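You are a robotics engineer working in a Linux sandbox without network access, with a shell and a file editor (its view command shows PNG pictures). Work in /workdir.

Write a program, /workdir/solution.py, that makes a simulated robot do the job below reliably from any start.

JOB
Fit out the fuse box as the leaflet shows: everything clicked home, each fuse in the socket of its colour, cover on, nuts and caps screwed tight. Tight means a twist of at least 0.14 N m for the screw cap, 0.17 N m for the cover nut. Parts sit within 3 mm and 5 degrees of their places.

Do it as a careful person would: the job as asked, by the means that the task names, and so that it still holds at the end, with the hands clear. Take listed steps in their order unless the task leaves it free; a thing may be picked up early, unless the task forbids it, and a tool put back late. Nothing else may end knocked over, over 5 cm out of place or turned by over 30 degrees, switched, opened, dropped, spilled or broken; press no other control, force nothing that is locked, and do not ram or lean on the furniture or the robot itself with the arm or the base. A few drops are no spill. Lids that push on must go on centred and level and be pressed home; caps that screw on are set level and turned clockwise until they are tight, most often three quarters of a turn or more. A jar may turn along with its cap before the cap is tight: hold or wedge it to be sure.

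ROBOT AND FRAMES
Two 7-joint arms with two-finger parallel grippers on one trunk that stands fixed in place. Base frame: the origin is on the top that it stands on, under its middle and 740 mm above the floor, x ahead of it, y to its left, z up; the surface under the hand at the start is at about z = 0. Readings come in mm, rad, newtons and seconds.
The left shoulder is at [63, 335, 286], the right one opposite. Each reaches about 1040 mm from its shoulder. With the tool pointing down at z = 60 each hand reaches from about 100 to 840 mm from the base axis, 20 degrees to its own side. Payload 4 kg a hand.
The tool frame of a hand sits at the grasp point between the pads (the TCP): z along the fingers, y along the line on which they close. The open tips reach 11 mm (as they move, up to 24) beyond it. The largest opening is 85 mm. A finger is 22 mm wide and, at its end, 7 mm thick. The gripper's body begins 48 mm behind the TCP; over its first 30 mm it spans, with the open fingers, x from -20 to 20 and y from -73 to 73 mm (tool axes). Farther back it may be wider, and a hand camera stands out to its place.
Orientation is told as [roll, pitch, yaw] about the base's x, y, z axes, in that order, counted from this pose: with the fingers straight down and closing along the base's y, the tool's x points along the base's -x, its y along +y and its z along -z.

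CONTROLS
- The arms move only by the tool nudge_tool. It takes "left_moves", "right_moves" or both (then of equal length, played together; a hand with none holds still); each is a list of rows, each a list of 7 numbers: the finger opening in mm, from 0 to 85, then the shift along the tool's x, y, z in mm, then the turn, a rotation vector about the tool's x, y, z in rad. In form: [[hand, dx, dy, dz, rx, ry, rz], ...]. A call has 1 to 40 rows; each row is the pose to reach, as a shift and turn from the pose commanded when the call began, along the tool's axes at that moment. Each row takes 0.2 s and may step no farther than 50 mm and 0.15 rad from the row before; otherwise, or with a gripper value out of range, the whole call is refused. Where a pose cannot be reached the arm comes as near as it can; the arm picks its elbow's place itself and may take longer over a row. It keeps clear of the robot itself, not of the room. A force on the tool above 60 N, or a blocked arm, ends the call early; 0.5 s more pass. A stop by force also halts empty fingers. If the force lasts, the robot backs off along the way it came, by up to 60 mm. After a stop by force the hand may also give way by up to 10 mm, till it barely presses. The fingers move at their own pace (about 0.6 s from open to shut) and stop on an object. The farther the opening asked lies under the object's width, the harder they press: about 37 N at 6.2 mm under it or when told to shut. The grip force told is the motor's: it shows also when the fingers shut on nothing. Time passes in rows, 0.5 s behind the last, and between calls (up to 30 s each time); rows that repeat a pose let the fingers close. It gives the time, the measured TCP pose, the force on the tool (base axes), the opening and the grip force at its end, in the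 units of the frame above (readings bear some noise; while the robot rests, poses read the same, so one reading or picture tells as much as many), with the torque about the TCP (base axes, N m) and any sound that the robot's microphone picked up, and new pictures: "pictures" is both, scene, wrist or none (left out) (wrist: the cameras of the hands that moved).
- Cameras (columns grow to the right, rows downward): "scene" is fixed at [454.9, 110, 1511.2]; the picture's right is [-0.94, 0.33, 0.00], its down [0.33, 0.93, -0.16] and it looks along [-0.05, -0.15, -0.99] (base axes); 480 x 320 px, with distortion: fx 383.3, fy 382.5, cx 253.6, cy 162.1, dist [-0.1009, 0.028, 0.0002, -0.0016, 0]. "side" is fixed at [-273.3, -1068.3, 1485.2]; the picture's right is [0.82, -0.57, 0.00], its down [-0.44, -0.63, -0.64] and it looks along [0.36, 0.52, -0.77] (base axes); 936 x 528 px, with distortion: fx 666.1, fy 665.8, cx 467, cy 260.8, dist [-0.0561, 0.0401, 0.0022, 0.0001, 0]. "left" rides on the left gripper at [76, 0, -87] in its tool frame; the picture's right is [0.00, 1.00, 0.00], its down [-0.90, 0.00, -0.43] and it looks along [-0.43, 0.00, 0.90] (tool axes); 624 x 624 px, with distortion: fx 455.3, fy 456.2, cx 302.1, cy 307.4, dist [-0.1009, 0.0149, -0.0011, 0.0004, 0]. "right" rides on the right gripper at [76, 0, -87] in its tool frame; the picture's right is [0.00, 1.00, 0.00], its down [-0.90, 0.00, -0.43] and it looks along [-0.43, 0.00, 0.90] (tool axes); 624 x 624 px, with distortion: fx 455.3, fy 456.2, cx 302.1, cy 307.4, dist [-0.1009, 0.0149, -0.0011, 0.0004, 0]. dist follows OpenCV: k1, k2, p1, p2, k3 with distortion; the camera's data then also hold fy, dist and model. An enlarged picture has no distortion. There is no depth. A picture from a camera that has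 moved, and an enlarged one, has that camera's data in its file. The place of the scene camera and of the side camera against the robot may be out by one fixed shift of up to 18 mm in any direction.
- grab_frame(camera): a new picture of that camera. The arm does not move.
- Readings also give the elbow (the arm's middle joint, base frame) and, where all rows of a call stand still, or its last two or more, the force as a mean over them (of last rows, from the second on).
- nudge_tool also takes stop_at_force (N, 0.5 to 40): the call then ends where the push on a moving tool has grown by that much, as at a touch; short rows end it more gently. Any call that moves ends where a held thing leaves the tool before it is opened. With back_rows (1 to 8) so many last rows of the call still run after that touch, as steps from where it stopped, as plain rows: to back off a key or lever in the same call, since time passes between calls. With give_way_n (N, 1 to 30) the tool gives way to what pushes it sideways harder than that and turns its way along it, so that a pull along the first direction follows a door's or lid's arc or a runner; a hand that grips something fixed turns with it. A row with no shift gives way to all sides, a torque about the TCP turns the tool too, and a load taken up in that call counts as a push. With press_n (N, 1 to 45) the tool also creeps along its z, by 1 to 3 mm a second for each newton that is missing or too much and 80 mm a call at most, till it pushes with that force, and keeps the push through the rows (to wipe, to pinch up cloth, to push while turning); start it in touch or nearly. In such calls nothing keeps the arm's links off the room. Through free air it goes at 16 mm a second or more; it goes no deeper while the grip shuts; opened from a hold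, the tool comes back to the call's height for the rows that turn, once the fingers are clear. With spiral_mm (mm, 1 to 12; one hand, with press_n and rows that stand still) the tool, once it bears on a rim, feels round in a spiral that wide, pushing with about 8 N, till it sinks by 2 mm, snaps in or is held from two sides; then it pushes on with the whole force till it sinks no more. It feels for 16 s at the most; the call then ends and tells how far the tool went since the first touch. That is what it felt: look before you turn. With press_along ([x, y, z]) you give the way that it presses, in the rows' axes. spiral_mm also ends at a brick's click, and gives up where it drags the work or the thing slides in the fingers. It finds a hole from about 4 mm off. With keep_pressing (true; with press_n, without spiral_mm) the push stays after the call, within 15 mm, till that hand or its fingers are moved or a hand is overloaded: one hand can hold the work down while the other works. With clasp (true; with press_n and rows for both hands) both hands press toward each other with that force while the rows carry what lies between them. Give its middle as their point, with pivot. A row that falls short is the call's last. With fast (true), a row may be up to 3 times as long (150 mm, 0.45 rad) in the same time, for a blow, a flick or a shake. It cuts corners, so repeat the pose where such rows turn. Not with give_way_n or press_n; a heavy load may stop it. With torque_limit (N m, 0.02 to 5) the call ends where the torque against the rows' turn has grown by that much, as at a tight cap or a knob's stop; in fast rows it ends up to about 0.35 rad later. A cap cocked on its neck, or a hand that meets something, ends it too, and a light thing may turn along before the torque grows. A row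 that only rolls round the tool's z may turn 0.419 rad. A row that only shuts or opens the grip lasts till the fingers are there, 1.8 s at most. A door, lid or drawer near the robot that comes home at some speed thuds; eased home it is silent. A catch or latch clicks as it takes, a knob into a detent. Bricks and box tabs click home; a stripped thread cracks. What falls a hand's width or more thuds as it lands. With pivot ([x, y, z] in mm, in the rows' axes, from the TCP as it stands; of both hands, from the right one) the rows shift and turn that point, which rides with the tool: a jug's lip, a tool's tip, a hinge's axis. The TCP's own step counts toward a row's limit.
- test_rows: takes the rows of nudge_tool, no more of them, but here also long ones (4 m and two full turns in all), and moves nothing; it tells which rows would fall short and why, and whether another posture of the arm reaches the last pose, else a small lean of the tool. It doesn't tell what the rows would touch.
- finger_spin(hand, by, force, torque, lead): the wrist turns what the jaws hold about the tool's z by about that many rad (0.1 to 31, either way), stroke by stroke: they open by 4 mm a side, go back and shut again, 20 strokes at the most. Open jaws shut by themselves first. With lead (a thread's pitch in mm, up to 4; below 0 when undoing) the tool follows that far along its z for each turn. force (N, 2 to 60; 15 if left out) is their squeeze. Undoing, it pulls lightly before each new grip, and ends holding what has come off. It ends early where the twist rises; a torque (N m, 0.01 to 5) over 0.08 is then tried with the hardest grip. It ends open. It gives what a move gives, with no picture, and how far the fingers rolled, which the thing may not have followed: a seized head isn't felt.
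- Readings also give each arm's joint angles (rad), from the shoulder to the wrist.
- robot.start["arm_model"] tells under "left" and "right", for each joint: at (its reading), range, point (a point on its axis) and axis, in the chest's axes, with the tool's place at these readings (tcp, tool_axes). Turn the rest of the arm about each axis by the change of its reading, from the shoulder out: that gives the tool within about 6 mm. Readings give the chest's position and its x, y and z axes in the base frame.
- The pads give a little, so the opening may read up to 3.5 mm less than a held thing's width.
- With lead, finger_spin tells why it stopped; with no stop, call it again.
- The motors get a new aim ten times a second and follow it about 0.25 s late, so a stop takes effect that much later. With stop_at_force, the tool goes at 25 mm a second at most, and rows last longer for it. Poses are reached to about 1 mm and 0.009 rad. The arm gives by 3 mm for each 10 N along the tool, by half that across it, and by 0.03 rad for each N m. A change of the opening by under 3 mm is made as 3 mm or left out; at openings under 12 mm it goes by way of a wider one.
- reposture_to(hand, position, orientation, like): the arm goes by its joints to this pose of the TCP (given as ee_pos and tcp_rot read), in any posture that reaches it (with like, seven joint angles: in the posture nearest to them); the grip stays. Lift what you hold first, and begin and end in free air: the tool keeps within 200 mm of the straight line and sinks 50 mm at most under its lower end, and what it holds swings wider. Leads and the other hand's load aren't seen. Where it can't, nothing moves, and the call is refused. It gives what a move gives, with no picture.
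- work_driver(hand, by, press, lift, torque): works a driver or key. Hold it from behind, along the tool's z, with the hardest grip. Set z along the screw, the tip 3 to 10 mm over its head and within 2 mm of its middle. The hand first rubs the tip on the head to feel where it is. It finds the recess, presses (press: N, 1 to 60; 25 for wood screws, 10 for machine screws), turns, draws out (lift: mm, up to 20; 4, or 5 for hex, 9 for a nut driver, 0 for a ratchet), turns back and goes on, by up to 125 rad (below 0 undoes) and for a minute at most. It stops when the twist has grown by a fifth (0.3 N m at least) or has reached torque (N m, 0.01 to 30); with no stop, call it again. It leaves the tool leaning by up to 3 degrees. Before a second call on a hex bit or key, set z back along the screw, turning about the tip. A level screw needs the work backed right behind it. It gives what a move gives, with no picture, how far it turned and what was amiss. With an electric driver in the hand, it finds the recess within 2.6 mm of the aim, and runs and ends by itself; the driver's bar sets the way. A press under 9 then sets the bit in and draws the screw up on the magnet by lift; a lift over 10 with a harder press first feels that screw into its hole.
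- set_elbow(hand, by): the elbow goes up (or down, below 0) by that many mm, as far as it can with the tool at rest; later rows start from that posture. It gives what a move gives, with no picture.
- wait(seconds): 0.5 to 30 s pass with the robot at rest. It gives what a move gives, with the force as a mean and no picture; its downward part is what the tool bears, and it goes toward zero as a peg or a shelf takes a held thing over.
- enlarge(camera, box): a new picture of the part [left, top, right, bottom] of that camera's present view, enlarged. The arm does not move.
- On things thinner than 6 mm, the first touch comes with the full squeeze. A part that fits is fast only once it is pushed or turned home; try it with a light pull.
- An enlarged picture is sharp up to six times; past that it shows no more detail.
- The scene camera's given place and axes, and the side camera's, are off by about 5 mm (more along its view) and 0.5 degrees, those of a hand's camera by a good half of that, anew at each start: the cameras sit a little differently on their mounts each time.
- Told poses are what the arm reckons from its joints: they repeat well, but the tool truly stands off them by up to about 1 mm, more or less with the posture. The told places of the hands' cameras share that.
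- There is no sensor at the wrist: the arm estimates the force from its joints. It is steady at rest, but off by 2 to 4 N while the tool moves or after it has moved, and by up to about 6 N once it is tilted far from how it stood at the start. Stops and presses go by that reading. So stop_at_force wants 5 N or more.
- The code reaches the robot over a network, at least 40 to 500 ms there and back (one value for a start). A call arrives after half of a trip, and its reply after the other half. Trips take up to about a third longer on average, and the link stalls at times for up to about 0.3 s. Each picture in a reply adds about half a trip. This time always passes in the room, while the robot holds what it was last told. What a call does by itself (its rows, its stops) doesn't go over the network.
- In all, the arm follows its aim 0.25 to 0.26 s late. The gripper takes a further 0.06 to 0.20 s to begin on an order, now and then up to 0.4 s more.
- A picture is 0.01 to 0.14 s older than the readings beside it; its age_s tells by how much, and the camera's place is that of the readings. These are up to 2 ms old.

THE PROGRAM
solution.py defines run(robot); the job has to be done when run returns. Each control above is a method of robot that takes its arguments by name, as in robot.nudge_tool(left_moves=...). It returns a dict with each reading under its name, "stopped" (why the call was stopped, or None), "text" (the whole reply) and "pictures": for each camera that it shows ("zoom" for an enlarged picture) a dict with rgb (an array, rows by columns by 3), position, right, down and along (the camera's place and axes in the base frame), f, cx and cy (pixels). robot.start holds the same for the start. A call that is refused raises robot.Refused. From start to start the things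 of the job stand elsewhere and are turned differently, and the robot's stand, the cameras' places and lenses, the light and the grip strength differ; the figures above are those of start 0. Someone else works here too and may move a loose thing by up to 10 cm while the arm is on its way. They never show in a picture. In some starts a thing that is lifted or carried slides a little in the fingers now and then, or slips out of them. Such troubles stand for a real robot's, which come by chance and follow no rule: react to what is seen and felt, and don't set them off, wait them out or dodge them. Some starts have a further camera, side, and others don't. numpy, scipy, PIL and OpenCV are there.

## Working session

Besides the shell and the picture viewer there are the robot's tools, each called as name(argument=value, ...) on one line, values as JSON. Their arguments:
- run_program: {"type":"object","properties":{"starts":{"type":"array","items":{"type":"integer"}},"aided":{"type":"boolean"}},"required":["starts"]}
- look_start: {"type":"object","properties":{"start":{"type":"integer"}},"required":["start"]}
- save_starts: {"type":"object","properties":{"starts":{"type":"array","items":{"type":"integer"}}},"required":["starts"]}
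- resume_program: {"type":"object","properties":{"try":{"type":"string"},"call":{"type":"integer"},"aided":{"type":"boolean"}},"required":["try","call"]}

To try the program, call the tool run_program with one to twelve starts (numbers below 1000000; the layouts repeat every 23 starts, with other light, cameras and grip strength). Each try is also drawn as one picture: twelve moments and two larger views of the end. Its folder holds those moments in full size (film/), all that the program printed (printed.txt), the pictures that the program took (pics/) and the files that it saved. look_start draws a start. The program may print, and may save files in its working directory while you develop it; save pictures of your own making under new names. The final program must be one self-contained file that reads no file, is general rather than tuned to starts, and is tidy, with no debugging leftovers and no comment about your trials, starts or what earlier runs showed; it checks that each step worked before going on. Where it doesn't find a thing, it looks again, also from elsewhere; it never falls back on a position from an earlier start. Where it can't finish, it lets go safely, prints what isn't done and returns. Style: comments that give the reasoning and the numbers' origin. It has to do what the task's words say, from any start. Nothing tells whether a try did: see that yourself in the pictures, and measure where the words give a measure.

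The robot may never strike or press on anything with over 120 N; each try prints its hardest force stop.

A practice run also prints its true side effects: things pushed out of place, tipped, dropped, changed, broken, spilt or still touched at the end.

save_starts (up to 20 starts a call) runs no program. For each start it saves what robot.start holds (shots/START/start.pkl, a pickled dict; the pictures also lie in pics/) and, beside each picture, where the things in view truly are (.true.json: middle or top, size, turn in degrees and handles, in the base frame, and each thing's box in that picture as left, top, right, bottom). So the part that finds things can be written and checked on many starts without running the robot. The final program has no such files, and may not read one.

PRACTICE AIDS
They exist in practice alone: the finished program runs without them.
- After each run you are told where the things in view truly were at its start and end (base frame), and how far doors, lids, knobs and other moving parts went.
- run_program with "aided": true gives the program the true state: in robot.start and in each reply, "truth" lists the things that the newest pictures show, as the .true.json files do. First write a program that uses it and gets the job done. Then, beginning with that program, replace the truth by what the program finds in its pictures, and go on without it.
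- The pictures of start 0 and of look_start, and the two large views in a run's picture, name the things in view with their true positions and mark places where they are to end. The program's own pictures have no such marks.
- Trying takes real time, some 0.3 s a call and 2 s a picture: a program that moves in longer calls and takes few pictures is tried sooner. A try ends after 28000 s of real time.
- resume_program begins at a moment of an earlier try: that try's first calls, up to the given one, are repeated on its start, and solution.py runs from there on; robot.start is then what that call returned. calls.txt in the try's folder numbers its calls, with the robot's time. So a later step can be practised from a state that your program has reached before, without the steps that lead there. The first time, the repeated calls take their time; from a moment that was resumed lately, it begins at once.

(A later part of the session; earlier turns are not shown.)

```bash
cd /workdir; cat solution.py | sed -n 1,520p
```

```text
"""Fit out the fuse box as its leaflet shows.

The hand cameras survey the bench and find the box and the twenty loose parts by matching
models of them to the pictures.  Each part is then looked at again from close by, stood up
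on a free spot if it lies on its side or is out of the right arm's reach, lined up over its
place in a picture that shows both, pressed or screwed home, and checked.

Units are mm, rad, N and s.  Poses are 4 x 4 matrices in the robot's base frame.
"""
import contextlib
import copy
import functools
import heapq
import itertools

import cv2
import numpy as np
from scipy.optimize import least_squares
from scipy.spatial.transform import Rotation

HANDS = ("left", "right")
UP = np.array([0.0, 0.0, 1.0])
CUBE = np.array(list(itertools.product((-1, 1), repeat=3)))
TOOL_DOWN = np.diag([-1.0, 1.0, -1.0])  # the tool's axes at roll = pitch = yaw = 0


# ------------------------------------------------------------------------------ geometry

def turn(axis, angle):
    """Rotation matrices about coordinate axis 0, 1 or 2; angle may be an array."""
    angle = np.asarray(angle, float)
    i, j = (axis + 1) % 3, (axis + 2) % 3
    R = np.zeros(angle.shape + (3, 3))
    R[..., axis, axis] = 1
    R[..., i, i] = R[..., j, j] = np.cos(angle)
    R[..., j, i] = np.sin(angle)
    R[..., i, j] = -np.sin(angle)
    return R


def pose(position=(0, 0, 0), R=np.eye(3)):
    """Poses from positions and rotation matrices, either of which may be a stack."""
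    position = np.asarray(position, float)
    T = np.zeros(np.broadcast_shapes(position.shape[:-1], R.shape[:-2]) + (4, 4))
    T[..., :3, :3], T[..., :3, 3], T[..., 3, 3] = R, position, 1
    return T


def inverse(T):
    return np.linalg.inv(T)


def placed(T, points):
    """Points of a body's own frame, in the frame in which it has the pose(s) T."""
    points = np.asarray(points, float)
    if points.ndim == 1:
        return T[..., :3, :3] @ points + T[..., :3, 3]
    return points @ np.swapaxes(T[..., :3, :3], -1, -2) + T[..., None, :3, 3]


def twisted(T, about, shift, rotvec):
    """T turned about a point and then shifted."""
    R = Rotation.from_rotvec(rotvec).as_matrix()
    return pose(about + shift - R @ about, R) @ T


def raised(T, height):
    return pose(np.multiply.outer(height, UP)) @ T


def angle_between(A, B):
    return Rotation.from_matrix(A[:3, :3].T @ B[:3, :3]).magnitude()


def length(v):
    return np.sqrt(np.einsum("...i,...i", v, v))


def unit(v):
    return v / length(v)[..., None]


def ramp(x, low, high):
    """0 below low, 1 above high, linear between."""
    return np.clip((x - low) / (high - low), 0, 1)


def circle(count):
    return np.arange(count) * 2 * np.pi / count


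# -------------------------------------------------------------------------------- shapes

# Colour classes.  TAN is yellowish or overexposed, BRASS may look like wood besides, and a
# HOLE in the cover is anything but white.
RED, GREEN, BLUE, YELLOW, TAN, WHITE, BLACK, BRASS, HOLE, ANY = range(10)
FILM = 0.1  # thickness given to labels and hole mouths, so that they count as solids


def span(size):
    """A (low, high) pair as it is, or a half width as the pair about zero."""
    return (-size, size) if np.isscalar(size) else size


def block(x, y, z, colour=ANY, at=(0, 0)):
    """A solid: its middle, its half sizes, its radii at bottom and top if it is round, and its colour."""
    low, high = np.array([span(x), span(y), z], float).T
    return (low + high) / 2 + [*at, 0], (high - low) / 2, np.zeros(2), colour


def drum(radius, z, colour=ANY, at=(0, 0)):
    """A cylinder, or a cone if radius is a pair."""
    middle, half, _, _ = block(np.max(radius), np.max(radius), z, colour, at)
    return middle, half, radius + np.zeros(2), colour


def lathe(colour, *profile):
    """Drums for a round body, from its (radius, height) corners."""
    return [drum((r0, r1), (z0, z1), colour) for (r0, z0), (r1, z1) in itertools.pairwise(profile) if z1 > z0]


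def film(z):
    return z, z + FILM


class Body:
    """A body made of upright blocks and drums."""

    def __init__(self, solids):
        self.solids = solids
        self.middle, self.half, self.radii, _ = map(np.array, zip(*solids))
        self.low, self.high = (self.middle - self.half).min(0), (self.middle + self.half).max(0)
        self.centre, self.bounds = (self.high + self.low) / 2, (self.high - self.low) / 2
        self.radius = length(self.bounds)

    def distance(self, points):
        """Signed distance of points from the body, negative inside."""
        d = points[..., None, :] - self.middle
        bottom, top = self.radii.T
        radius = bottom + (top - bottom) * ramp(d[..., 2] / self.half[:, 2], -1, 1)
        radial, d = np.hypot(d[..., 0], d[..., 1]) - radius, np.abs(d) - self.half
        dx, dy = np.where(top > 0, radial, d[..., 0]), np.where(top > 0, -1e6, d[..., 1])
        outside = np.sqrt(sum(np.maximum(v, 0) ** 2 for v in (dx, dy, d[..., 2])))
        return (outside + np.minimum(np.maximum(np.maximum(dx, dy), d[..., 2]), 0)).min(-1)

    def corners(self):
        """For each solid, points whose convex hull it is."""
        ring = turn(2, circle(12))[:, :, 0]
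        return [middle + (np.vstack([r * ring + z * half[2] * UP for r, z in zip(radii, (-1, 1))])
                          if radii[0] else half * CUBE) for middle, half, radii, _ in self.solids]


class Shape(Body):
    """A body with samples of its faces and edges, to be matched to pictures."""

    def __init__(self, solids):
        super().__init__(solids)
        self._sample_faces(self.radius / 6)  # a few hundred samples whatever the size
        self._sample_edges(min(self.radius / 12, 7))

    def _sample_faces(self, pitch):
        def cells(half):
            count = int(np.ceil(2 * half / pitch))
            return ((np.arange(count) + 0.5) * 2 / count - 1) * half

        rows = []  # position, normal, area, colour
        for middle, half, radii, colour in self.solids:
            for axis, side in itertools.product([2] if radii[0] else range(3), (-1, 1)):
                e = np.roll(np.eye(3), -axis, 0)
                a, b = e[1:] @ half
                grid = [(u, v) for u in cells(a) for v in cells(b)]
                rows += [[*(middle + side * half * e[0] + u * e[1] + v * e[2]), *(side * e[0]),
                          4 * a * b / len(grid), colour]
                         for u, v in grid if not radii[0] or np.hypot(u, v) < radii[int(side > 0)]]
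            if radii[0]:
                heights, slope = cells(half[2]), (radii[1] - radii[0]) / (2 * half[2])
                area = 4 * np.pi * radii.mean() * half[2] * np.hypot(1, slope) / (16 * len(heights))
                rows += [[*(middle + (radii.mean() + slope * z) * n + z * UP), *unit(n - slope * UP), area, colour]
                         for n in turn(2, circle(16))[:, :, 0] for z in heights]
        rows = np.array(rows)
        bare = self.distance(rows[:, :3] + rows[:, 3:6] * FILM / 2) > 0
        rows = rows[bare & (rows[:, 6] > pitch * FILM * 2)]
        self.skin, self.normal, self.area = rows[:, :3], rows[:, 3:6], rows[:, 6]
        self.skin_colour = rows[:, 7].astype(int)

    def _sample_edges(self, pitch):
        rows = []  # position, direction, a direction across
        for middle, half, radii, _ in self.solids:
            levels = (-1, 1) if half[2] > FILM else (1,)
            if radii[0]:
                for z in levels:
                    radius = radii[int(z > 0)]
                    rows += [[*(middle + radius * R[:, 0] + z * half[2] * UP), *R[:, 1], *UP]
                             for R in turn(2, circle(max(12, int(2 * np.pi * radius / pitch))))]
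                continue
            for axis in range(3):
                e = np.roll(np.eye(3), -axis, 0)
                count = int(2 * half[axis] / pitch)
                for u, v, i in itertools.product((-1, 1), (-1, 1), range(count)):
                    corner = u * e[1] + v * e[2] + ((i + 0.5) * 2 / count - 1) * e[0]
                    if axis == 2 or corner[2] in levels:
                        rows.append([*(middle + half * corner), *e[0], *e[1]])
        rows = np.unique(np.round(rows, 6), axis=0)
        # Where the body fills half of the way round, or all of it, there is no edge to be seen.
        across = np.stack([rows[:, 6:], np.cross(rows[:, 3:6], rows[:, 6:])], 1)
        probes = rows[:, None, :3] + 0.4 * FILM * turn(2, circle(24) + 0.1)[:, :2, 0] @ across
        filled = (self.distance(probes) < 0).mean(1)
        self.edges = rows[(np.abs(filled - 0.5) > 0.06) & (filled < 0.9), :6]
        self.edge_pitch = pitch

    def outline(self, eye):
        """Edge points and their directions, with the cylinders' contours as seen from eye."""
        rows = [self.edges]
        for middle, half, radii, _ in self.solids:
            heights = np.arange(self.edge_pitch - half[2], half[2] - 1, self.edge_pitch)
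            if radii[0] and radii[0] == radii[1] and len(heights):
                dx, dy, _ = eye - middle
                graze = np.arccos(min(1, half[0] / np.hypot(dx, dy)))
                for n in turn(2, np.arctan2(dy, dx) + np.array([-graze, graze]))[:, :, 0]:
                    points = middle + half[0] * n + heights[:, None] * UP
                    rows.append(np.c_[points, np.tile(UP, (len(heights), 1))])
        rows = np.vstack(rows)
        return rows[:, :3], rows[:, 3:]


class Thing:
    """A body or shape at a pose."""

    def __init__(self, shape, T):
        self.shape, self.T = shape, T

    @property
    def T(self):
        return self._T

    @T.setter
    def T(self, T):
        self._T, self.centre = T, placed(T, self.shape.centre)
        self.into_bounds = pose(-self.shape.centre) @ inverse(T)

    def distance(self, points, enough):
        """Distance of points from the thing; exact only where it is less than enough."""
        local = placed(self.into_bounds, points)
        d = length(np.maximum(np.abs(local) - self.shape.bounds, 0))
        near = d < enough
        if near.any():
            d[near] = self.shape.distance(local[near] + self.shape.centre)
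        return d


def things_near(things, points, reach):
    """Those of things whose bounds come within reach of the box that holds points."""
    if not things:
        return []
    points = points.reshape(-1, 3)
    low, high = points.min(0), points.max(0)
    frames, bounds = np.array([t.into_bounds for t in things]), np.array([t.shape.bounds for t in things])
    apart = np.abs(placed(frames, (low + high) / 2)) - np.abs(frames[:, :3, :3]) @ (high - low) / 2 - bounds
    return list(itertools.compress(things, length(np.maximum(apart, 0)) < reach))


# All sizes below were measured by fitting these models to close pictures from several sides
# and by touch.  The box's frame has its origin on the bench under the box's middle, x to the
# right and y toward the sockets, as in the leaflet's view from above.
FLOOR = 16.0
RAIL_Y = -50.0
SLOT_PITCH = 38.55
POCKET_X = 103.0
GROMMET_AT = [(x, 20) for x in (-58, 0, 58)]
SOCKET_AT = [(x, 66) for x in (-87, -29, 29, 87)]
STUD_AT = [(x, 18) for x in (-110, 110)]
LABEL_Y = 38.0  # the sockets' colour labels, on the floor and on the cover

BOX = Shape(
    [block(144.7, 117.7, (0, 11)), block(126.2, 101.2, (11, FLOOR)),
     block(81.5, 17, (FLOOR, 22.8), at=(0, RAIL_Y))]
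    + [block(1.2, 101.2, (FLOOR, 25), at=(x, 0)) for x in (-125, 125)]
    + [block(123.8, 1.2, (FLOOR, 25), at=(0, y)) for y in (-100, 100)]
    + [block(1, 9, (FLOOR, 24.7), at=(i * SLOT_PITCH, RAIL_Y + y)) for i in range(-2, 3) for y in (-31, 31)]
    + [s for x in (-POCKET_X, POCKET_X) for s in (
        block(9.66, 34.6, (FLOOR, 21.3), at=(x, RAIL_Y)),
        block(7.55, 32.5, film(21.3), at=(x, RAIL_Y)))]
    + [s for at in GROMMET_AT for s in (
        drum(12.2, (FLOOR, 21.7), at=at), drum(9.2, film(21.7), at=at))]
    + [s for at in SOCKET_AT for s in (
        block(21.75, 21.75, (FLOOR, 35.3), at=at), drum(18.07, (35.3, 71.7), at=at),
        drum(15.17, film(71.7), at=at), block(11, 4.5, film(FLOOR), at=(at[0], LABEL_Y)))]
    + [s for at in STUD_AT for s in (drum(6, (FLOOR, 65.8), at=at), drum(2.5, (65.8, 78.9), at=at))])

COVER = Shape(
    [block(130.5, 105.5, (0, 51.5), WHITE), block(35, 7, (51.5, 70), WHITE, (0, 10)),
     block(77.9, 23.5, film(51.5), HOLE, (0, RAIL_Y))]
    + [drum(19.2, film(51.5), HOLE, at) for at in SOCKET_AT]
    + [drum(3.8, film(51.5), HOLE, at) for at in STUD_AT]
    + [block(9, 4, film(51.5), ANY, (x, LABEL_Y)) for x, _ in SOCKET_AT])

# The leaflet is an A3 board that leans back on a stand, loose on the bench behind the box.
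LEAFLET, LEAFLET_LEAN = Shape([block(210, (0, 2), (0, 300))]), pose((0, 0, 2), turn(0, -np.pi / 6))
LEAFLET_Y = 190.0  # roughly where its lower edge is

GROMMET = Shape(lathe(BLACK, (7.5, 0), (9, 2), (9, 6), (12.4, 6), (12.4, 17.2), (11.5, 18),
                      (8.5, 18), (8.5, 22), (5.5, 22), (5.5, 26)))
NUT = Shape(lathe(TAN, (7.6, 0), (7.6, 4.4), (12.2, 4.4), (12.2, 14), (11.7, 14.8))
            + [drum(3.9, film(z)) for z in (-FILM, 14.8)])
CAP = Shape([drum(13.9, (0, 10), YELLOW), *lathe(WHITE, (17, 10), (17, 31), (14.3, 34)),
             drum(12.3, film(-FILM)), drum(5.3, film(34))])


def fuse_shape(colour):
    return Shape([drum(6, (0, 5)), *lathe(colour, (6, 5), (10.5, 10.5), (10.5, 46.6), (8, 49)),
                  drum(7, (49, 50.1)), drum(4.4, film(50.1), colour)])


def bar_shape(colour):
    # The margins beside the brass are blocks of their own, so that they get samples.
    return Shape([block(x, 32, (0, 20), colour) for x in ((-7, -4.5), 4.5, (4.5, 7))]
                 + [block(4.5, 29, (20, 26.5), BRASS)]
                 + [drum(2.8, film(26.5), at=(0, y)) for y in range(-24, 25, 8)])


def module_shape(colour, front):
    """A rail module; its lever, knob or grille marks the front, toward -y."""
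    return Shape([block(18, (-41, -18.2), (0, 4.5), colour), block(18, (18.2, 41), (0, 4.5), colour),
                  block(18, 41, (4.5, 45), colour), block(18, 22.5, (45, 67), colour), *front])


# ------------------------------------------------------------------- the hand and its grips

PAD_HALF_WIDTH = 11.0
WIDEST = 85.0


def tip_reach(opening):
    """How far the fingertips stand beyond the TCP.  They swing on 57 mm links, which gives
    the stated 11 mm when wide open and 24 mm at most."""
    return np.sqrt(57.15 ** 2 - (opening / 2 - 6) ** 2) - 32.98


@functools.lru_cache(100)
def hand_balls(opening, padding=0):
    """The gripper and its camera as balls (x, y, z, radius) in the tool's frame, measured
    from pictures that one hand took of the other.  padding swells all but the fingers."""
    y, tip = opening / 2, tip_reach(opening)
    knuckle, crank = np.array([y + 25.5, tip - 51]), np.array([61, -86 + 1.2 * (tip - 11)])
    finger = ([(x, y + 3.5, tip - 3.5, 3.5) for x in (-8, 0, 8)]
              + [(x, y + 6.5, tip - back, 6.5) for x in (-5.5, 5.5) for back in (12, 22, 32)]
              + [(x, y + 8, tip - 44, 7) for x in (-12.5, 12.5)]
              + [(x, *knuckle, 6.5) for x in (-7.5, 0, 7.5)]
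              + [(x, *(knuckle + share * (crank - knuckle)), 9) for x in (-6, 6) for share in (0.35, 0.7)]
              + [(0, y + 16, tip - 49, 9), (0, 52, -76, 17), (0, 22, -68, 21), (0, 20, -95, 25), (57, 26, -150, 22)])
    mirrored = [(x, -y, z, r) for x, y, z, r in finger]
    body = [(-38, 0, -100, 20), (48, 0, -102, 18), (80, 0, -98, 21), (57, 0, -150, 22)]
    wrist = [(0, 0, z, 41) for z in range(-125, -280, -35)]
    balls = np.array(finger + mirrored + body + wrist, float)
    balls[balls[:, 3] > 15, 3] += padding
    return balls


# Ways to hold: how far the tips go past the part's middle (None is as deep as can be), how
# far the pads sit to one side, and the doubt that this casts, as a cost.  All but the first are
# for a part that has fallen between other things.  2 mm short, friction still holds a round one.
HOLDS = [(None, 0, 0), (4, 0, 1), (-2, 0, 4), (4, 7, 3), (4, -7, 3), (-2, 7, 6), (-2, -7, 6)]


class Grip:
    """A way to hold a part: the tool's pose in the part's frame, and the opening there."""

    def __init__(self, T, width, fits=False, doubt=0):
        self.T, self.width, self.doubt = T, width, doubt
        self.fits = fits  # whether the part can be put into the box in this grip


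def grips_across(shape, axis, faces, fit_tips=None):
    """Grips that close along one of the part's axes on two faces of a block, in steps of 15
    degrees round that axis.

    The pads go as deep as they can while their corners stay 1.5 mm inside the block: then the
    part can lie on any of its sides with the fingers clear of the bench.  Straight from above,
    with the tips at the height fit_tips, is the grip in which it goes into the box.
    """
    middle, half, _, _ = faces
    closing, width, grips = np.eye(3)[axis], 2 * half[axis], []
    directions = np.round(turn(axis, circle(24))[:, :, (axis + 1) % 3], 9)
    for along, (depth, aside, doubt) in itertools.product(directions, HOLDS):
        tips = middle + np.sign(along) * (half - PAD_HALF_WIDTH * np.abs(np.cross(closing, along)) - 1.5)
        fits = along[2] == -1 and fit_tips is not None and depth is None
        if fits:
            tips[2] = fit_tips
        if depth is not None:
            tips = middle + depth * along + aside * np.cross(closing, along)
        # More than 46 mm behind the tips the fingers' links close in on the part.
        tips -= along * max(0, ((tips - shape.skin) @ along).max() - 46)
        for y in (closing, -closing):
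            T = pose(tips - tip_reach(width) * along, np.c_[np.cross(y, along), y, along])
            balls = hand_balls(width + 1)
            if (shape.distance(placed(T, balls[:, :3])) > balls[:, 3]).all():
                grips.append(Grip(T, width, fits, doubt))
    return grips


UPRIGHT, UPSIDE_DOWN = np.eye(3), turn(1, np.pi)
ON_SIDES = [turn(1, np.pi / 2), turn(1, -np.pi / 2)]
ON_ENDS = [turn(0, np.pi / 2), turn(0, -np.pi / 2)]


class Kind:
    """A kind of loose part.

    rests: the ways in which it can lie on the bench.
    symmetry: how many turns about its axis leave it the same (24 stands for round).
    The heights of its foot in the box are: hover, clear of all that it could meet if off
    centre; entered, under which it has surely found its hole; and seat, when it is home.
    push is the force that takes it there, unless it has a thread with a pitch and a torque.
    One that has to click home has a crown: a flat spot on which fingertips can press.
    """

    def __init__(self, name, count, shape, colour, rests, symmetry, grips,
                 hover, entered, seat, push, crown=None, pitch=0, torque=0):
        self.name, self.count, self.shape, self.colour = name, count, shape, colour
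        self.symmetry, self.is_round, self.grips = symmetry, symmetry > 2, grips
        self.hover, self.entered, self.seat = hover, entered, seat
        self.push, self.crown, self.pitch, self.torque = push, crown, pitch, torque
        # Each rest as a pose with the middle over the origin and the lowest point on the bench.
        corners = np.vstack(shape.corners())
        self.rests = [pose([*-(R @ shape.centre)[:2], -(corners @ R[2]).min()], R) for R in rests]
        outer = shape.edges[::len(shape.edges) // 60 + 1, :3]
        self.balls = np.c_[outer, np.full(len(outer), shape.radius / 20)]  # for keeping it clear

    def __str__(self):
        return self.name

    def equivalents(self, T):
        """The poses in which it looks as it does in the pose T."""
        return T @ pose(R=turn(2, circle(self.symmetry)))


def round_kind(name, count, shape, colour, width, floor, fit_tips, **home):
    # Every other grip is the one before it with the part turned half round.
    grips = grips_across(shape, 1, block(width / 2, width / 2, (floor, shape.high[2])), fit_tips)[::2]
    # Lying close to something, it may leave room only for a grip by its ends.
    grips += grips_across(shape, 2, block(width / 2 - 3, 20, (0, shape.high[2])))[:2 * len(HOLDS)]
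    return Kind(name, count, shape, colour, [UPRIGHT, ON_SIDES[0], UPSIDE_DOWN], 24, grips, **home)


def bar_kind(name, colour):
    shape = bar_shape(colour)
    # The pocket's wall comes up to 5 mm of the bar's height; the tips stay 3 mm over it.
    grips = (grips_across(shape, 0, block(7, 20, (0, 20)), fit_tips=8)
             + grips_across(shape, 1, block(7, 32, (0, 20))) + grips_across(shape, 2, block(7, 20, (0, 26))))
    return Kind(name, 1, shape, colour, [UPRIGHT, ON_SIDES[0], ON_ENDS[0], UPSIDE_DOWN], 2, grips,
                hover=34, entered=19.3, seat=FLOOR + 0.6, push=32, crown=(0, 0, 26.5))


def module_kind(name, colour, *front):
    shape = module_shape(colour, front)
    # Between its neighbours a module can only be held by its nose, just over the shoulders.
    # The other grips, by its sides or by a shoulder, also keep off the lever.
    grips = (grips_across(shape, 1, block(18, 22.5, (45, 67)), fit_tips=47)
             + grips_across(shape, 0, block(18, 18, (12, 50)))
             + [grip for y in (-36, 36) for grip in grips_across(shape, 2, block(18, 10, (0, 45), at=(0, y)))])
    return Kind(name, 1, shape, colour, [UPRIGHT, *ON_SIDES, *ON_ENDS, UPSIDE_DOWN], 1, grips,
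                hover=102, entered=22, seat=19, push=28, crown=(0, 13, 67))


def lever(colour):
    return block(15, 3.5, (67, 76), colour, (0, -10.5))


GROMMET_KIND = round_kind("grommet", 3, GROMMET, BLACK, 25, 0, 9,
                          hover=32, entered=19.5, seat=FLOOR + 0.6, push=32, crown=(0, 0, 26))
NEUTRAL_BAR, EARTH_BAR = bar_kind("neutral bar", BLUE), bar_kind("earth bar", GREEN)
MODULES = [  # from left to right, as in the leaflet
    module_kind("main switch", RED, lever(BLACK)),
    module_kind("earth-leakage breaker", WHITE, lever(BLUE)),
    module_kind("timer", BLACK, drum(7.5, (67, 73), WHITE, (0, -8))),
    module_kind("bell transformer", TAN, *(block(13, 0.8, film(67), ANY, (0, y - 0.2)) for y in range(-17, 0, 4)))]
FUSES = {colour: round_kind(name + " fuse", 1, fuse_shape(colour), colour, 21, 14, 35.5,
                            hover=82, entered=40.5, seat=38, push=8)
         for colour, name in ((GREEN, "green"), (RED, "red"), (BLUE, "blue"), (YELLOW, "yellow"))}
COVER_KIND = Kind("cover", 1, COVER, WHITE, [UPRIGHT], 1,
                  grips_across(COVER, 1, block(15, 7, (52, 70), at=(0, 10)), fit_tips=54),
                  hover=104, entered=19, seat=16.8, push=15)
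NUT_KIND = round_kind("nut", 2, NUT, YELLOW, 24.7, 0, 3.5,
                      hover=89, entered=76.8, seat=68.6, push=6, pitch=1.25, torque=0.25)
CAP_KIND = round_kind("cap", 4, CAP, WHITE, 34, 0, 14,
                      hover=98, entered=73, seat=62, push=6, pitch=3, torque=0.21)
KINDS = [GROMMET_KIND, EARTH_BAR, NEUTRAL_BAR, *MODULES, *FUSES.values(), COVER_KIND, NUT_KIND, CAP_KIND]


class Part(Thing):
    """A part, with the pictures that have shown it at its pose, and whether it lies flat on the bench."""

    def __init__(self, kind, T, quality=0.0, views=(), flat=True):
        super().__init__(kind.shape, T)
        self.kind, self.quality, self.views, self.flat = kind, quality, views, flat
        self.installed = False
        self.doubted = False  # if it isn't at T any more, or may not be

    def overlaps(self, other):
        return min(a.distance(b.centre[None], 6)[0] for a, b in ((self, other), (other, self))) < 6


# -------------------------------------------------------------------------------- vision

class Camera:
    """What has been learnt about one hand's camera."""

    def __init__(self):
        self.mount = np.eye(4)  # its true pose relative to the told one
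        self.wood_tints = []

    def wood_tint(self, red, blue):
        """The colour of the bench's wood, with one more picture's pixels taken into account."""
        if self.wood_tints:
            rough = np.median(self.wood_tints, 0)
        else:
            # The first picture is taken from on high.  There wood makes up a third or more of
            # the pixels, and the things of a yet warmer colour less than a tenth.
            low, high = np.percentile(red - blue, [75, 85])
            rough = [np.median(ratio[(red - blue >= low) & (red - blue <= high)]) for ratio in (red, blue)]
```

```bash
cd /workdir; cat src/i_job.py; wc -l src/*
```

```text
# -------------------------------------------------------------------------------- the job

LOOKING_DOWN = np.diag([1.0, -1.0, -1.0])  # a camera's axes
SURVEY_HEIGHT = 530.0  # from here a picture spans 700 mm and the smallest part 18 pixels
ATTEMPTS = 12  # picks for one part, counting those that stand it up


class Job(Planner):
    def __init__(self, robot):
        super().__init__([Arm(robot, hand) for hand in HANDS])
        self.robot = robot
        self.lookouts = [lookout for arm in self.arms for lookout in self.lookouts_of(arm)]
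        self.socket_colours = None
        self.visiting = None  # the visit under way
        self.last_overview = None  # an arm, its postures, and pictures of the box as last known

    # .................................................................... getting about

    def travel(self, arm, goal):
        if arm is not self.in_use:
            self.park()
            self.in_use = arm
        refused = []
        for _ in range(5):
            route = self.route(arm, goal, refused)
            if route is None:
                if arm.T[2, 3] < 300:  # from higher up there are more ways
                    arm.move(raised(arm.aim, 50))
                continue
            try:
                for q in route:
                    arm.go(q)
                return
            except self.robot.Refused as refusal:
                log("   refused:", refusal)  # dev
                refused.append(q)
        raise Trouble(f"the {arm.hand} arm finds no clear way")

    def park(self):
        arm = self.in_use
        if arm and np.abs(arm.q - PARKED)[:6].max() > 0.05:
            self.travel(arm, np.r_[PARKED[:6], arm.q[6].clip(-2, 2)])
        self.in_use = None

    def picture(self, arm):
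        return arm.picture(np.vstack([MAST, self.other(arm).balls()]))

    def look_from(self, arm, q):
        self.travel(arm, q)
        if arm.opening < WIDEST:
            arm.fingers(WIDEST)
        return self.picture(arm)

    # .................................................................. finding things

    def lookouts_of(self, arm):
        """Poses from which the arm's camera looks straight down, each with a rough posture
        and the cells that the robot doesn't hide from there."""
        for azimuth, radius, roll in itertools.product(circle(12), (170, 330, 500), circle(6)):
            eye = arm.chain.shoulder * [1, 1, 0] + turn(2, azimuth) @ [radius, 0, SURVEY_HEIGHT]
            camera = pose(eye, turn(2, azimuth + roll) @ LOOKING_DOWN)
            T = camera @ inverse(arm.camera_pose)
            postures, awkward = arm.chain.postures(T)
            if len(postures) and awkward.min() < 5:
                q = postures[awkward.argmin()]
                local = placed(inverse(camera), CELLS)
                shown = (np.abs(local[:, :2]) < 0.58 * local[:, 2:]).all(1)  # the picture less its rim
                balls = np.vstack([self.spheres[arm], *np.hstack(arm.chain.balls(q[None], hand_balls(WIDEST)))])
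                shown[shown] = in_sight(eye, CELLS[shown], balls + [0, 0, 0, 4])
                yield arm, T, q, shown

    def tour(self, odds, count):
        """Pictures from on high, each from where the most is to be gained for the time.
        odds tells for each cell how likely the thing sought is there."""
        lookouts = list(self.lookouts)
        while count and lookouts:
            known = [] if self.box is None else self.things()
            odds = odds * (gap(np.c_[CELLS + 3 * UP, 0 * odds][:, None], known, MAST) > 0)
            worth = [odds[shown].sum() / (4 + travel_time(arm.q, q) + HAND_CHANGE * (arm is not self.in_use))
                     for arm, _, q, shown in lookouts]
            arm, T, _, shown = lookouts.pop(np.argmax(worth))
            q = self.posture(arm, T, arm.q)
            if q is None:
                continue
            try:
                view = self.look_from(arm, q)
            except Trouble:
                continue
            yield view
            count -= 1
            # Bare wood settles a cell.  Anything else that no known thing explains calls for
            # another look, though less so each time.
            index, inside = view.lookup(view.project(CELLS))
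            open_ = inside & (view.heed(known and self.things()).hidden_under[index] == 0)
            bare = cv2.erode(view.wood.astype(np.uint8), np.ones((11, 11), np.uint8))[index] > 0
            odds = odds * np.select([open_ & bare, open_, shown], [0.003, 0.7, 0.6], 1)

    def missing(self):
        found = [part.kind for part in self.parts if not part.doubted]
        return [kind for kind in KINDS if found.count(kind) < kind.count]

    def notice(self, view, least=GOOD):
        """Bring the list of loose parts up to date with a picture."""
        loose = [part for part in self.parts if not part.installed]
        for part in loose:
            if not part.doubted and view.shows_bare(part): log("   bare", part.kind, part.centre.round())  # dev
            part.doubted |= view.shows_bare(part)
        # A half-hidden part may have been taken for a smaller one of its colour, so all that
        # have the colour of a missing kind are matched anew, and the larger match prevails.
        colours, pale = {kind.colour for kind in self.missing()}, {YELLOW, TAN, WHITE}
        colours |= pale if colours & pale else set()
        known = [t for t in self.things() if t not in loose or t.kind.colour not in colours]
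        kinds = [kind for kind in KINDS if kind.colour in colours]
        for part in find_parts(view.heed(known), kinds, self.on_bench, least):
            self.admit(part)

    def admit(self, part):
        """Add a match to the list of parts.  Of those at one place, the one stays that best
        explains the pictures in which either was seen."""
        rivals = [p for p in self.parts if p.overlaps(part) and (p.kind is part.kind or not p.installed)]
        others = [thing for thing in self.things() if thing not in rivals]
        sure = [p for p in rivals if not p.doubted]
        if any(p.installed for p in rivals):
            return
        if sure:
            views = [view.heed(others) for p in (*sure, part) for view in p.views[-2:]]
            part = best_match(views, [*sure, part], 0)[0] or part
        self.parts = [p for p in self.parts if p not in rivals] + [part]
        if not any(p.kind is part.kind and abs(p.T[2, 2] - part.T[2, 2]) < .3 for p in sure): log("   found", part.kind, part.centre.round(), "up %.1f quality %.2f" % (part.T[2, 2], part.quality), [p.kind.name for p in rivals])  # dev
        missing = self.missing()
        self.parts = [p for p in self.parts if not p.doubted or p.kind in missing]

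    def search(self, enough, count):
        """Look round the bench till enough() holds: first where parts were lost, within the
        100 mm that someone may have moved them, and then outward from the box."""
        odds = np.exp(-(length(CELLS - self.box[:3, 3]) / 550) ** 4)
        for part in self.parts:
            if part.doubted:
                odds = odds + 300 * np.exp(-(length((CELLS - part.centre)[:, :2]) / 120) ** 2)
        for i, view in enumerate(self.tour(odds * self.on_bench(CELLS), 0 if enough() else count)):
            # After a whole round, poorer matches have to do; the close look will sort them out.
            self.notice(view, GOOD if i < 9 else 0.35)
            if enough():
                break

    def overview(self, arm):
        """Two pictures of the whole box: the arm, its postures and the pictures."""
        # The camera leans to either side along the rows of parts, so that it sees between them,
        # and has the box 45 mm off its axis, away from the fingers.
        pairs = [[self.box @ pose(40 * UP, turn(1, lean) @ turn(2, roll) @ LOOKING_DOWN) @ pose((0, 45, -400))
                  @ inverse(arm.camera_pose) for lean in (-side, side)]
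                 for roll in circle(12) for side in (-0.25, 0.25)]
        for pair in sorted(pairs, key=lambda pair: angle_between(pair[0], arm.T)):
            first = self.posture(arm, pair[0], arm.q)
            second = first if first is None else self.posture(arm, pair[1], first)
            if second is not None and travel_time(first, second) < 5:
                with contextlib.suppress(Trouble):
                    return arm, (first, second), [self.look_from(arm, q) for q in (first, second)]
        raise Trouble(f"the {arm.hand} hand gets no view of the box")

    def look_in_box(self, least):
        """Look for lost parts in and round the box, by what has changed since it was last seen."""
        arm, postures, earlier = self.last_overview
        views = [self.look_from(arm, q) for q in postures]
        for view in views:
            self.notice(view)
        for kind in {part.kind for part in self.parts if part.doubted}:
            part = find_fallen(views, earlier, kind, self.things())
            log("   fallen", kind, part and (placed(inverse(self.box), part.centre).round(1), part.T[:3, 2], "quality %.2f" % part.quality))  # dev
            if part and part.quality > least:
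                self.admit(part)

    def calibrate(self, arm):
        """Learn how the camera truly sits on the hand, and where the box is.

        The box lies level on the bench, and has to come out at one place whichever way the
        hand is turned over it.  Returns the pictures."""
        postures = {roll: self.posture(arm, pose(self.box[:3, 3] + 340 * UP, turn(2, roll) @ LOOKING_DOWN)
                                       @ inverse(arm.camera_pose), arm.q) for roll in circle(12)}
        rolls = [roll for roll, q in postures.items() if q is not None and abs(q[6]) < 2.4]
        views, sightings = [], []
        while rolls and len(views) < 3:
            roll = rolls.pop(np.argmin([travel_time(arm.q, postures[roll]) for roll in rolls]))
            try:
                view = self.look_from(arm, postures[roll])
            except Trouble:
                continue
            T, support = fit_edges([view], BOX, self.box, LOOSE * [1, 1, 1, 0.1, 0.1, 0.1], 18)
            log("   box", round(np.degrees(roll)), (T @ inverse(self.box))[:3, :3].round(4)[[2, 0, 1], [1, 2, 0]], T[:3, 3].round(1), "support %.2f" % support)  # dev
            if support > GOOD:
                views.append(view)
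                sightings.append(inverse(view.T) @ T)
                rolls = [other for other in rolls if np.cos(other - roll) < 0.1]  # a quarter turn away
        if len(views) < 2:
            raise Trouble(f"the {arm.hand} hand's camera doesn't make out the box")

        def unpack(x):
            return pose(x[:3], Rotation.from_rotvec(x[3:6]).as_matrix()), self.box @ pose([*x[6:8], 0], turn(2, x[8]))

        def misfit(x):
            mount, box = unpack(x)
            errors = np.array([inverse(box) @ view.told @ mount @ seen for view, seen in zip(views, sightings)])
            shifts, turns = errors[:, :3, 3], Rotation.from_matrix(errors[:, :3, :3]).as_rotvec()
            # An arm's told pose is good to about 0.5 mm and 2 mrad, its camera's to 4 mm and 6 mrad.
            return np.r_[shifts.ravel() / 0.5, turns.ravel() / 0.002, x[:3] / 4, x[3:6] / 0.006]

        fit = least_squares(misfit, np.zeros(9), x_scale="jac")
        arm.camera.mount, arm.box = unpack(fit.x)
        log("   mount", fit.x[:3].round(2), (fit.x[3:6] * 1000).round(1), "box", arm.box[:3, 3].round(1), fit.x[8].round(4), "misfit", fit.fun.round(1))  # dev
        return views

    def get_to_know(self):
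        """Find the box, calibrate both cameras on it, read its labels, and find the leaflet and the parts."""
        # The arms start side by side, and the one nearer to the middle may block the other.
        waiting = sorted(self.arms, key=lambda arm: -abs(arm.T[1, 3]))
        for self.in_use in waiting * 2:
            with contextlib.suppress(Trouble):
                self.park()
        for view in self.tour(np.exp(-(length(CELLS - [320, 0, 0]) / 200) ** 2), 8):
            box = find_box(view)
            if box is not None:
                break
        else:
            raise Trouble("the fuse box can't be found")
        self.box = pose(box[:3, 3] * [1, 1, 0], turn(2, np.arctan2(box[1, 0], box[0, 0])))
        # Till the leaflet is found, the arms allow for one well forward on either side.
        leaflets = [self.box @ pose((x, LEAFLET_Y - 45, 0)) for x in (-120, 120)]
        self.furniture, views = furniture(self.box, leaflets), []
        for arm in (self.in_use, self.other(self.in_use)):
            views += self.calibrate(arm)
            self.box = arm.box
        self.socket_colours = read_labels(views, self.box)
        self.last_overview = self.overview(self.in_use)
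        views += self.last_overview[2]
        for view in self.tour(np.exp(-(length(CELLS - placed(self.box, (0, LEAFLET_Y, 0))) / 250) ** 2), 6):
            views.append(view)
            leaflet = find_leaflet(views, self.box)
            if leaflet is not None:
                leaflets = [leaflet]
                break
        self.furniture = furniture(self.box, leaflets)
        for view in views:
            self.notice(view)
        self.search(lambda: not self.missing(), 16)

    # .................................................................. taking a part

    def choose(self, kind):
        """A loose part of this kind, the nearest to the box; searched for if there is none."""
        def loose():
            return [p for p in self.parts if p.kind is kind and not p.doubted and not p.installed]

        def none_lost():
            return not any(p.doubted for p in self.parts)

        # A lost part of any kind may be in the way, so it is looked for at once.
        if not none_lost():
            self.look_in_box(GOOD)
        self.search(none_lost, 3)
        if not loose():
            self.look_in_box(0.2)
        self.search(loose, 14)
        if not loose():
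            raise Trouble(f"no {kind} is to be found")
        return min(loose(), key=lambda p: length(p.centre - self.box[:3, 3]))

    def look_closely(self, arm, part):
        # The robot's outline is drawn generously, and would blot out a part that stands by its foot.
        views = [view.heed(self.things(but=part)) for view in (*part.views[-3:], arm.picture())]
        seen = find_again(views, part)
        if part.flat and (seen is None or seen.quality < 0.35):
            # Pictures from unlike postures can disagree by 5 mm; then the close one has to do alone.
            views = views[-1:]
            seen = find_again(views, part)
            seen = seen if seen and seen.quality > GOOD else None
        log("   close look", seen and ((seen.centre - part.centre).round(1), "up %.1f quality %.2f" % (seen.T[2, 2], seen.quality), len(views), "" if seen.flat else "FREE"))  # dev
        if seen is None or seen.quality < 0.35:
            part.doubted = True
            self.notice(self.picture(arm))
            raise Trouble(f"the {part.kind} isn't where it was")
< truncated lines 281-283 >
...art, goal):
        """Plan, and bring the hand to look at the part; again if what it sees upsets the plan."""
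        for _ in range(4):
            plan = self.plan(part, goal)
            if plan is None:
                part.doubted = True  # it or its neighbours may have been misjudged
                raise Trouble(f"the {part.kind} can't be gripped where it is")
            pick, place, final = plan
            arm, self.visiting = pick.arm, pick
            log("  plan", arm.hand, "final" if final else place.at[:3, 3].round(), "lean %.0f %.0f" % tuple(np.degrees(np.arccos(-v.T[2, 2].clip(-1, 1))) for v in (pick, place)), "opening", pick.opening, "RESCUE %s" % pick.grip.doubt if pick.purpose == RESCUE else "", "cost %.1f %.1f" % (pick.cost, place.cost))  # dev
            self.travel(arm, pick.q_free)
            if len(pick.free) > 1 or arm.opening < WIDEST:
                arm.move(pick.free[0], WIDEST)
            self.look_closely(arm, part)
            poses = np.array([T for T in part.kind.equivalents(part.T) if angle_between(T, pick.at) < 0.2])
            pick = len(poses) and self.visit(arm, part, pick.grip, poses, arm.q, pick.purpose)
            if pick and length((pick.free[0] - arm.T)[:3, 3]) < 25:
                return pick, place, final
        raise Trouble(f"the {part.kind} looks different from each side")

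    def take(self, part, pick):
        arm, grip = pick.arm, pick.grip
        # A last look with the tips 8 mm short of the part, in case it has just been moved.
        depth = tip_reach(grip.width) - placed(inverse(grip.T), part.shape.skin)[:, 2].min() + 8
        arm.move(pick.T @ pose((0, 0, -depth)), pick.opening)
        view, skin = arm.picture().heed(self.things(but=part)), placed(pick.at, part.shape.skin)
        part.T = pick.at
        log("   shown %.2f of %.2f" % (view.unhidden(skin, view.known).mean(), view.open_to(skin).mean()))  # dev
        if view.unhidden(skin, view.known).sum() > 0.5 * view.open_to(skin).sum():
            part.T, support = fit_edges([view], part.shape, pick.at, ON_BENCH * [0.1, 0.1, 1, 1, 1, 0.1], 12)
            log("   last look", (part.T - pick.at)[:3, 3].round(1), "%.3f" % angle_between(part.T, pick.at), "support %.2f" % support)  # dev
            # A part in its place shows over a third of its edges, bare wood next to none.
            if support < 0.2 or length((part.T - pick.at)[:3, 3]) > 4:
                part.doubted = True
                raise Trouble(f"the {part.kind} has been moved")
        arm.reach_for(part, grip)
        part.views, part.flat = [], True
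        for way in pick.laden:
            arm.move(way)

    # .................................................................. leaving a part

    def withdraw(self, place, T):
        """Open the fingers and take the hand back from the pose T along its own axis."""
        arm = place.arm
        if arm.part:
            arm.release(place.opening)
        arm.move(T @ pose((0, 0, -BACK)))
        for way in place.free[1:]:
            arm.move(way)

    def put_down(self, place):
        arm, part = place.arm, place.arm.part
        self.travel(arm, place.q_laden)
        for way in place.laden[-2::-1]:
            arm.move(way)
        # It may have slid in the fingers by half a pad's length, so the bench is felt for.
        arm.move(raised(place.T, 20))
        arm.move(raised(place.T, -6), step=3, touch=6)
        part.T = place.at
        self.withdraw(place, arm.T)

    def line_up(self, arm):
        """Measure the held part and the box in one picture, so that the arm's and the camera's
        errors drop out of the difference.  Corrects arm.held and returns the box's pose."""
        part, view, axes = arm.part, self.picture(arm), arm.T[:3, :3]
        expected = arm.T @ arm.held

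        def fit(slide, depth, swing):
            T, support = fit_edges([view], part.shape, raised(expected, -slide),
                                   np.array([1.5, 1, depth, 0.001, swing, 0.005]), 12, axes)
            return support - swing, T

        # Between the pads a part can slide down and swing about y.  One picture is weak on both,
        # so it has to fit clearly better swung, and to have slid by over 1.5 mm.
        support, part.T = max((fit(slide, 2, swing) for slide in range(-4, 13, 4) for swing in (0.001, 0.12)),
                              key=lambda match: match[0])
        log("   held", (axes.T @ (part.centre - placed(expected, part.shape.centre))).round(2), (axes.T @ Rotation.from_matrix(part.T[:3, :3] @ expected[:3, :3].T).as_rotvec() * 57.3).round(1), "support %.2f" % support)  # dev
        if abs((part.T - expected)[2, 3]) < 1.5 and angle_between(part.T, expected) < 0.06:
            support, part.T = fit(0, 0.02, 0.001)
            log("   tight", (axes.T @ (part.centre - placed(expected, part.shape.centre))).round(2), "support %.2f" % support)  # dev
        arm.held = inverse(arm.T) @ part.T
        if part.kind is COVER_KIND:  # it hides the box
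            return arm.box
        box, support = fit_edges([view.heed(self.parts)], BOX, arm.box,
                                 np.array([1.5, 1.5, 0.45, 0.001, 0.001, 0.003]), 10)
        log("   box", (inverse(arm.box) @ box)[:3, 3].round(2), "support %.2f" % support)  # dev
        return box if support > 0.3 else arm.box

    def put_in(self, place):
        """Bring the held part to its place in the box and press or screw it home."""
        arm, part = place.arm, place.arm.part
        kind, goal = part.kind, inverse(self.box) @ place.at
        self.travel(arm, place.q_laden)
        for _ in range(3):
            arm.move(raised(arm.box @ goal @ inverse(arm.held), kind.hover - kind.seat))
            seat = self.line_up(arm) @ goal
            if self.push_in(arm, kind, seat @ inverse(arm.held)):
                break
            arm.move(raised(arm.T, 0.5))  # takes the load off before it moves aside
        else:
            raise Trouble(f"the {kind} doesn't go in")
        if kind.pitch and not SKIP_SCREWING:
            self.screw_tight(arm, part, place.grip)
        if kind.crown and not arm.clicked:
            self.press_crown(place, seat)
        part.T, part.installed = arm.box @ goal, True
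        self.withdraw(place, arm.T)
        self.confirm(place, part)

    def push_in(self, arm, kind, home):
        """Lower the held part and push; tells whether it has entered its hole or thread.
        home is the tool's pose with the part seated."""
        def foot():
            return kind.seat + arm.T[2, 3] - home[2, 3]

        arm.clicked = False
        # The arm strays by up to 1 mm on its way down, which is made up for just over the rim.
        for height, step in ((kind.entered + 7, 6), (kind.seat - 5, 3)):
            arm.move(raised(home, foot() - kind.seat) @ inverse(arm.T) @ arm.aim)
            if arm.move(raised(arm.aim, height - foot()), step=step, touch=6):
                break
        log("   touch %.1f" % foot(), (arm.T - home)[:2, 3].round(1), "grip", arm.held_width, arm.clicked)  # dev
        if foot() > kind.entered:
            arm.press(kind.push, spiral_mm=3)
            log("   spiral %.1f" % foot(), (arm.T - home)[:2, 3].round(1), (arm.stopped or "")[30:70], arm.clicked)  # dev
        if foot() < kind.entered and not arm.clicked:
            arm.press(kind.push)
            log("   pressed %.1f" % foot(), (arm.T - home)[:2, 3].round(1), arm.force, arm.clicked)  # dev
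        if kind.pitch and foot() < kind.seat + 2:
            raise Trouble(f"the {kind} slides over its thread; it may be upside down")
        return foot() < kind.entered or arm.clicked

    def press_crown(self, place, seat):
        """Press a part that hasn't clicked with the shut fingertips.  They can push harder
        than the pads hold by friction, and leave the part free to straighten itself."""
        arm, part = place.arm, place.arm.part
        kind = part.kind
        home = pose(placed(seat, kind.crown) + tip_reach(0) * UP, arm.T[:3, :3])
        arm.release(place.opening)
        part.doubted = True
        arm.move(raised(arm.T, home[2, 3] + 25 - arm.T[2, 3]))
        arm.move(raised(home, 25), 0)
        arm.fingers(0)
        arm.move(raised(home, -5), step=3, touch=6)
        log("   crown touched %.1f" % (arm.T[2, 3] - home[2, 3]))  # dev
        arm.press(42, seconds=2)  # a push fit takes 30 N at most
        log("   crown pressed %.1f" % (arm.T[2, 3] - home[2, 3]), arm.force, arm.clicked)  # dev
        if not arm.clicked and arm.T[2, 3] - home[2, 3] > (kind.entered - kind.seat) / 2:
            arm.move(raised(home, 25))
            raise Trouble(f"the {kind} doesn't click home")
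        part.doubted = False

    def screw_tight(self, arm, part, grip):
        kind, rolled, tight = part.kind, 0, False
        thread = 2 * np.pi * (kind.entered - kind.seat) / kind.pitch  # rad from its start to the seat, at most
        for _ in range(6):
            angle, tight = arm.spin(30, kind.torque, kind.pitch)
            rolled += angle
            log("   rolled %.1f of %.1f" % (rolled, thread))  # dev
            if arm.stopped or rolled > thread + 4 * np.pi:
                break
        # If it is tight much sooner it has gone on askew; then, or if it turns freely, it comes off again.
        if tight and rolled > 0.6 * thread:
            return
        for _ in range(6):
            arm.spin(-30, 2 * kind.torque, kind.pitch)
            if arm.stopped:
                break
        arm.grasp(part, grip.width)
        raise Trouble(f"the {kind} doesn't tighten as it should")

    def confirm(self, place, part):
        """Check from above that a part has stayed where the hand left it."""
        arm = place.arm
        overview = self.overview(arm)
        views = [view.heed(self.things(but=part)) for view in overview[2]]
        T, support = fit_edges(views, part.shape, part.T, LEVEL * [0.3, 0.3, 1, 1, 1, 1], 6)
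        purity = max(colour_match(view, part.shape, T)[1] for view in views)
        log("   check", (inverse(part.T) @ T)[:3, 3].round(1), "%.3f support %.2f" % (angle_between(T, part.T), support), ["%.2f" % colour_match(v, part.shape, T)[1] for v in views])  # dev
        # A part in its place comes out over 0.45 and 0.6.  Glare can spoil that, so in doubt
        # the fingers feel for it, 3 mm higher than they held it.
        if support < 0.4 or purity < 0.5 or FEEL:
            self.travel(arm, place.q_free)
            arm.fingers(place.opening)
            arm.reach_for(part, Grip(raised(place.grip.T, 3), place.grip.width))
            log("   felt", arm.width)  # dev
            self.withdraw(place, arm.T)
        self.last_overview = overview

    # ....................................................................... the steps

    def recover(self):
        """After trouble: leave a held part on the bench, and get the hand up into free air."""
        arm = self.in_use
        if arm is None:
            return
        if arm.part is None and arm.opening == 0:
            arm.fingers(min(arm.width + 10, WIDEST))
        # With a part it goes straight up, without one back the way it came; failing that, the other way.
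        for up in (arm.part is not None, arm.part is None):
            if arm.T[2, 3] < 130:
                with contextlib.suppress(Trouble):
                    arm.move(raised(arm.T, 90) if up else arm.T @ pose((0, 0, -90)))
        if arm.part:
            part, grip = arm.part, Grip(inverse(arm.held), arm.held_width)
            for rest, (spot, _) in itertools.product(part.kind.rests, self.free_spots(part, part.centre)):
                place = self.visit(arm, part, grip, pose(spot, turn(2, circle(24))) @ rest, arm.q, LEAVE)
                if place:
                    self.shunned.append((arm, place.q))
                    return self.put_down(place)
            raise Trouble(f"there is no room to put the {part.kind} down")

    def stand_clear(self):
        """End with empty hands, out of the way."""
        arm = self.in_use
        with contextlib.suppress(Trouble, self.robot.Refused):
            self.recover()
        with contextlib.suppress(Trouble, self.robot.Refused):
            if arm and arm.part:  # no free spot was reached, so it is set down where it is
                arm.move(raised(arm.T, -arm.T[2, 3]), step=5, touch=6)
                arm.release(min(arm.width + 10, WIDEST))
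                self.recover()
            self.park()

    def fit(self, kind, goal):
        """Get a part of this kind home at the goal pose; tells whether that worked."""
        self.shunned = []
        for _ in range(ATTEMPTS):
            part = self.visiting = None
            try:
                if self.in_use and self.in_use.part:
                    self.recover()
                part = self.choose(kind)
                pick, place, final = self.come_to(part, goal)
                self.take(part, pick)
                self.visiting = place
                if final:
                    self.put_in(place)
                else:
                    self.put_down(place)
            except (Trouble, self.robot.Refused) as trouble:
                print(f"{kind}: {trouble}")
                try:
                    self.recover()
                except (Trouble, self.robot.Refused) as more:
                    print(f"{kind}: {more}")
            if part:
                part.installed &= not part.doubted
                if part.installed:
                    return True
            if self.visiting:  # so as not to go round in circles
                self.shunned.append((self.visiting.arm, self.visiting.q))
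        return False

    def steps(self):
        """The leaflet's steps in their order: kinds of part with their places in the box."""
        places = ([(GROMMET_KIND, at) for at in GROMMET_AT]
                  + [(EARTH_BAR, (POCKET_X, RAIL_Y)), (NEUTRAL_BAR, (-POCKET_X, RAIL_Y))]
                  + [(kind, ((i - 1.5) * SLOT_PITCH, RAIL_Y)) for i, kind in enumerate(MODULES)]
                  + [(FUSES[colour], at) for colour, at in zip(self.socket_colours, SOCKET_AT)]
                  + [(COVER_KIND, (0, 0))]
                  + [(NUT_KIND, at) for at in STUD_AT] + [(CAP_KIND, at) for at in SOCKET_AT])
        return [(kind, self.box @ pose((*at, kind.seat))) for kind, at in places]


def run(robot):
    job = Job(robot)
    try:
        job.get_to_know()
        steps = job.steps()
        while steps and job.fit(*steps[0]):
            steps.pop(0)
        if steps:
            print("Not done:", ", ".join(kind.name for kind, _ in steps))
    except (Trouble, robot.Refused) as trouble:
        print("Nothing done:", trouble)
    finally:
        job.stand_clear()
    91 src/a_head.py
   235 src/b_shapes.py
   176 src/c_hand.py
   500 src/d_vision.py
   111 src/e_chain.py
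    63 src/f_room.py
   164 src/g_arm.py
   290 src/h_plan.py
   561 src/i_job.py
  2191 total
```

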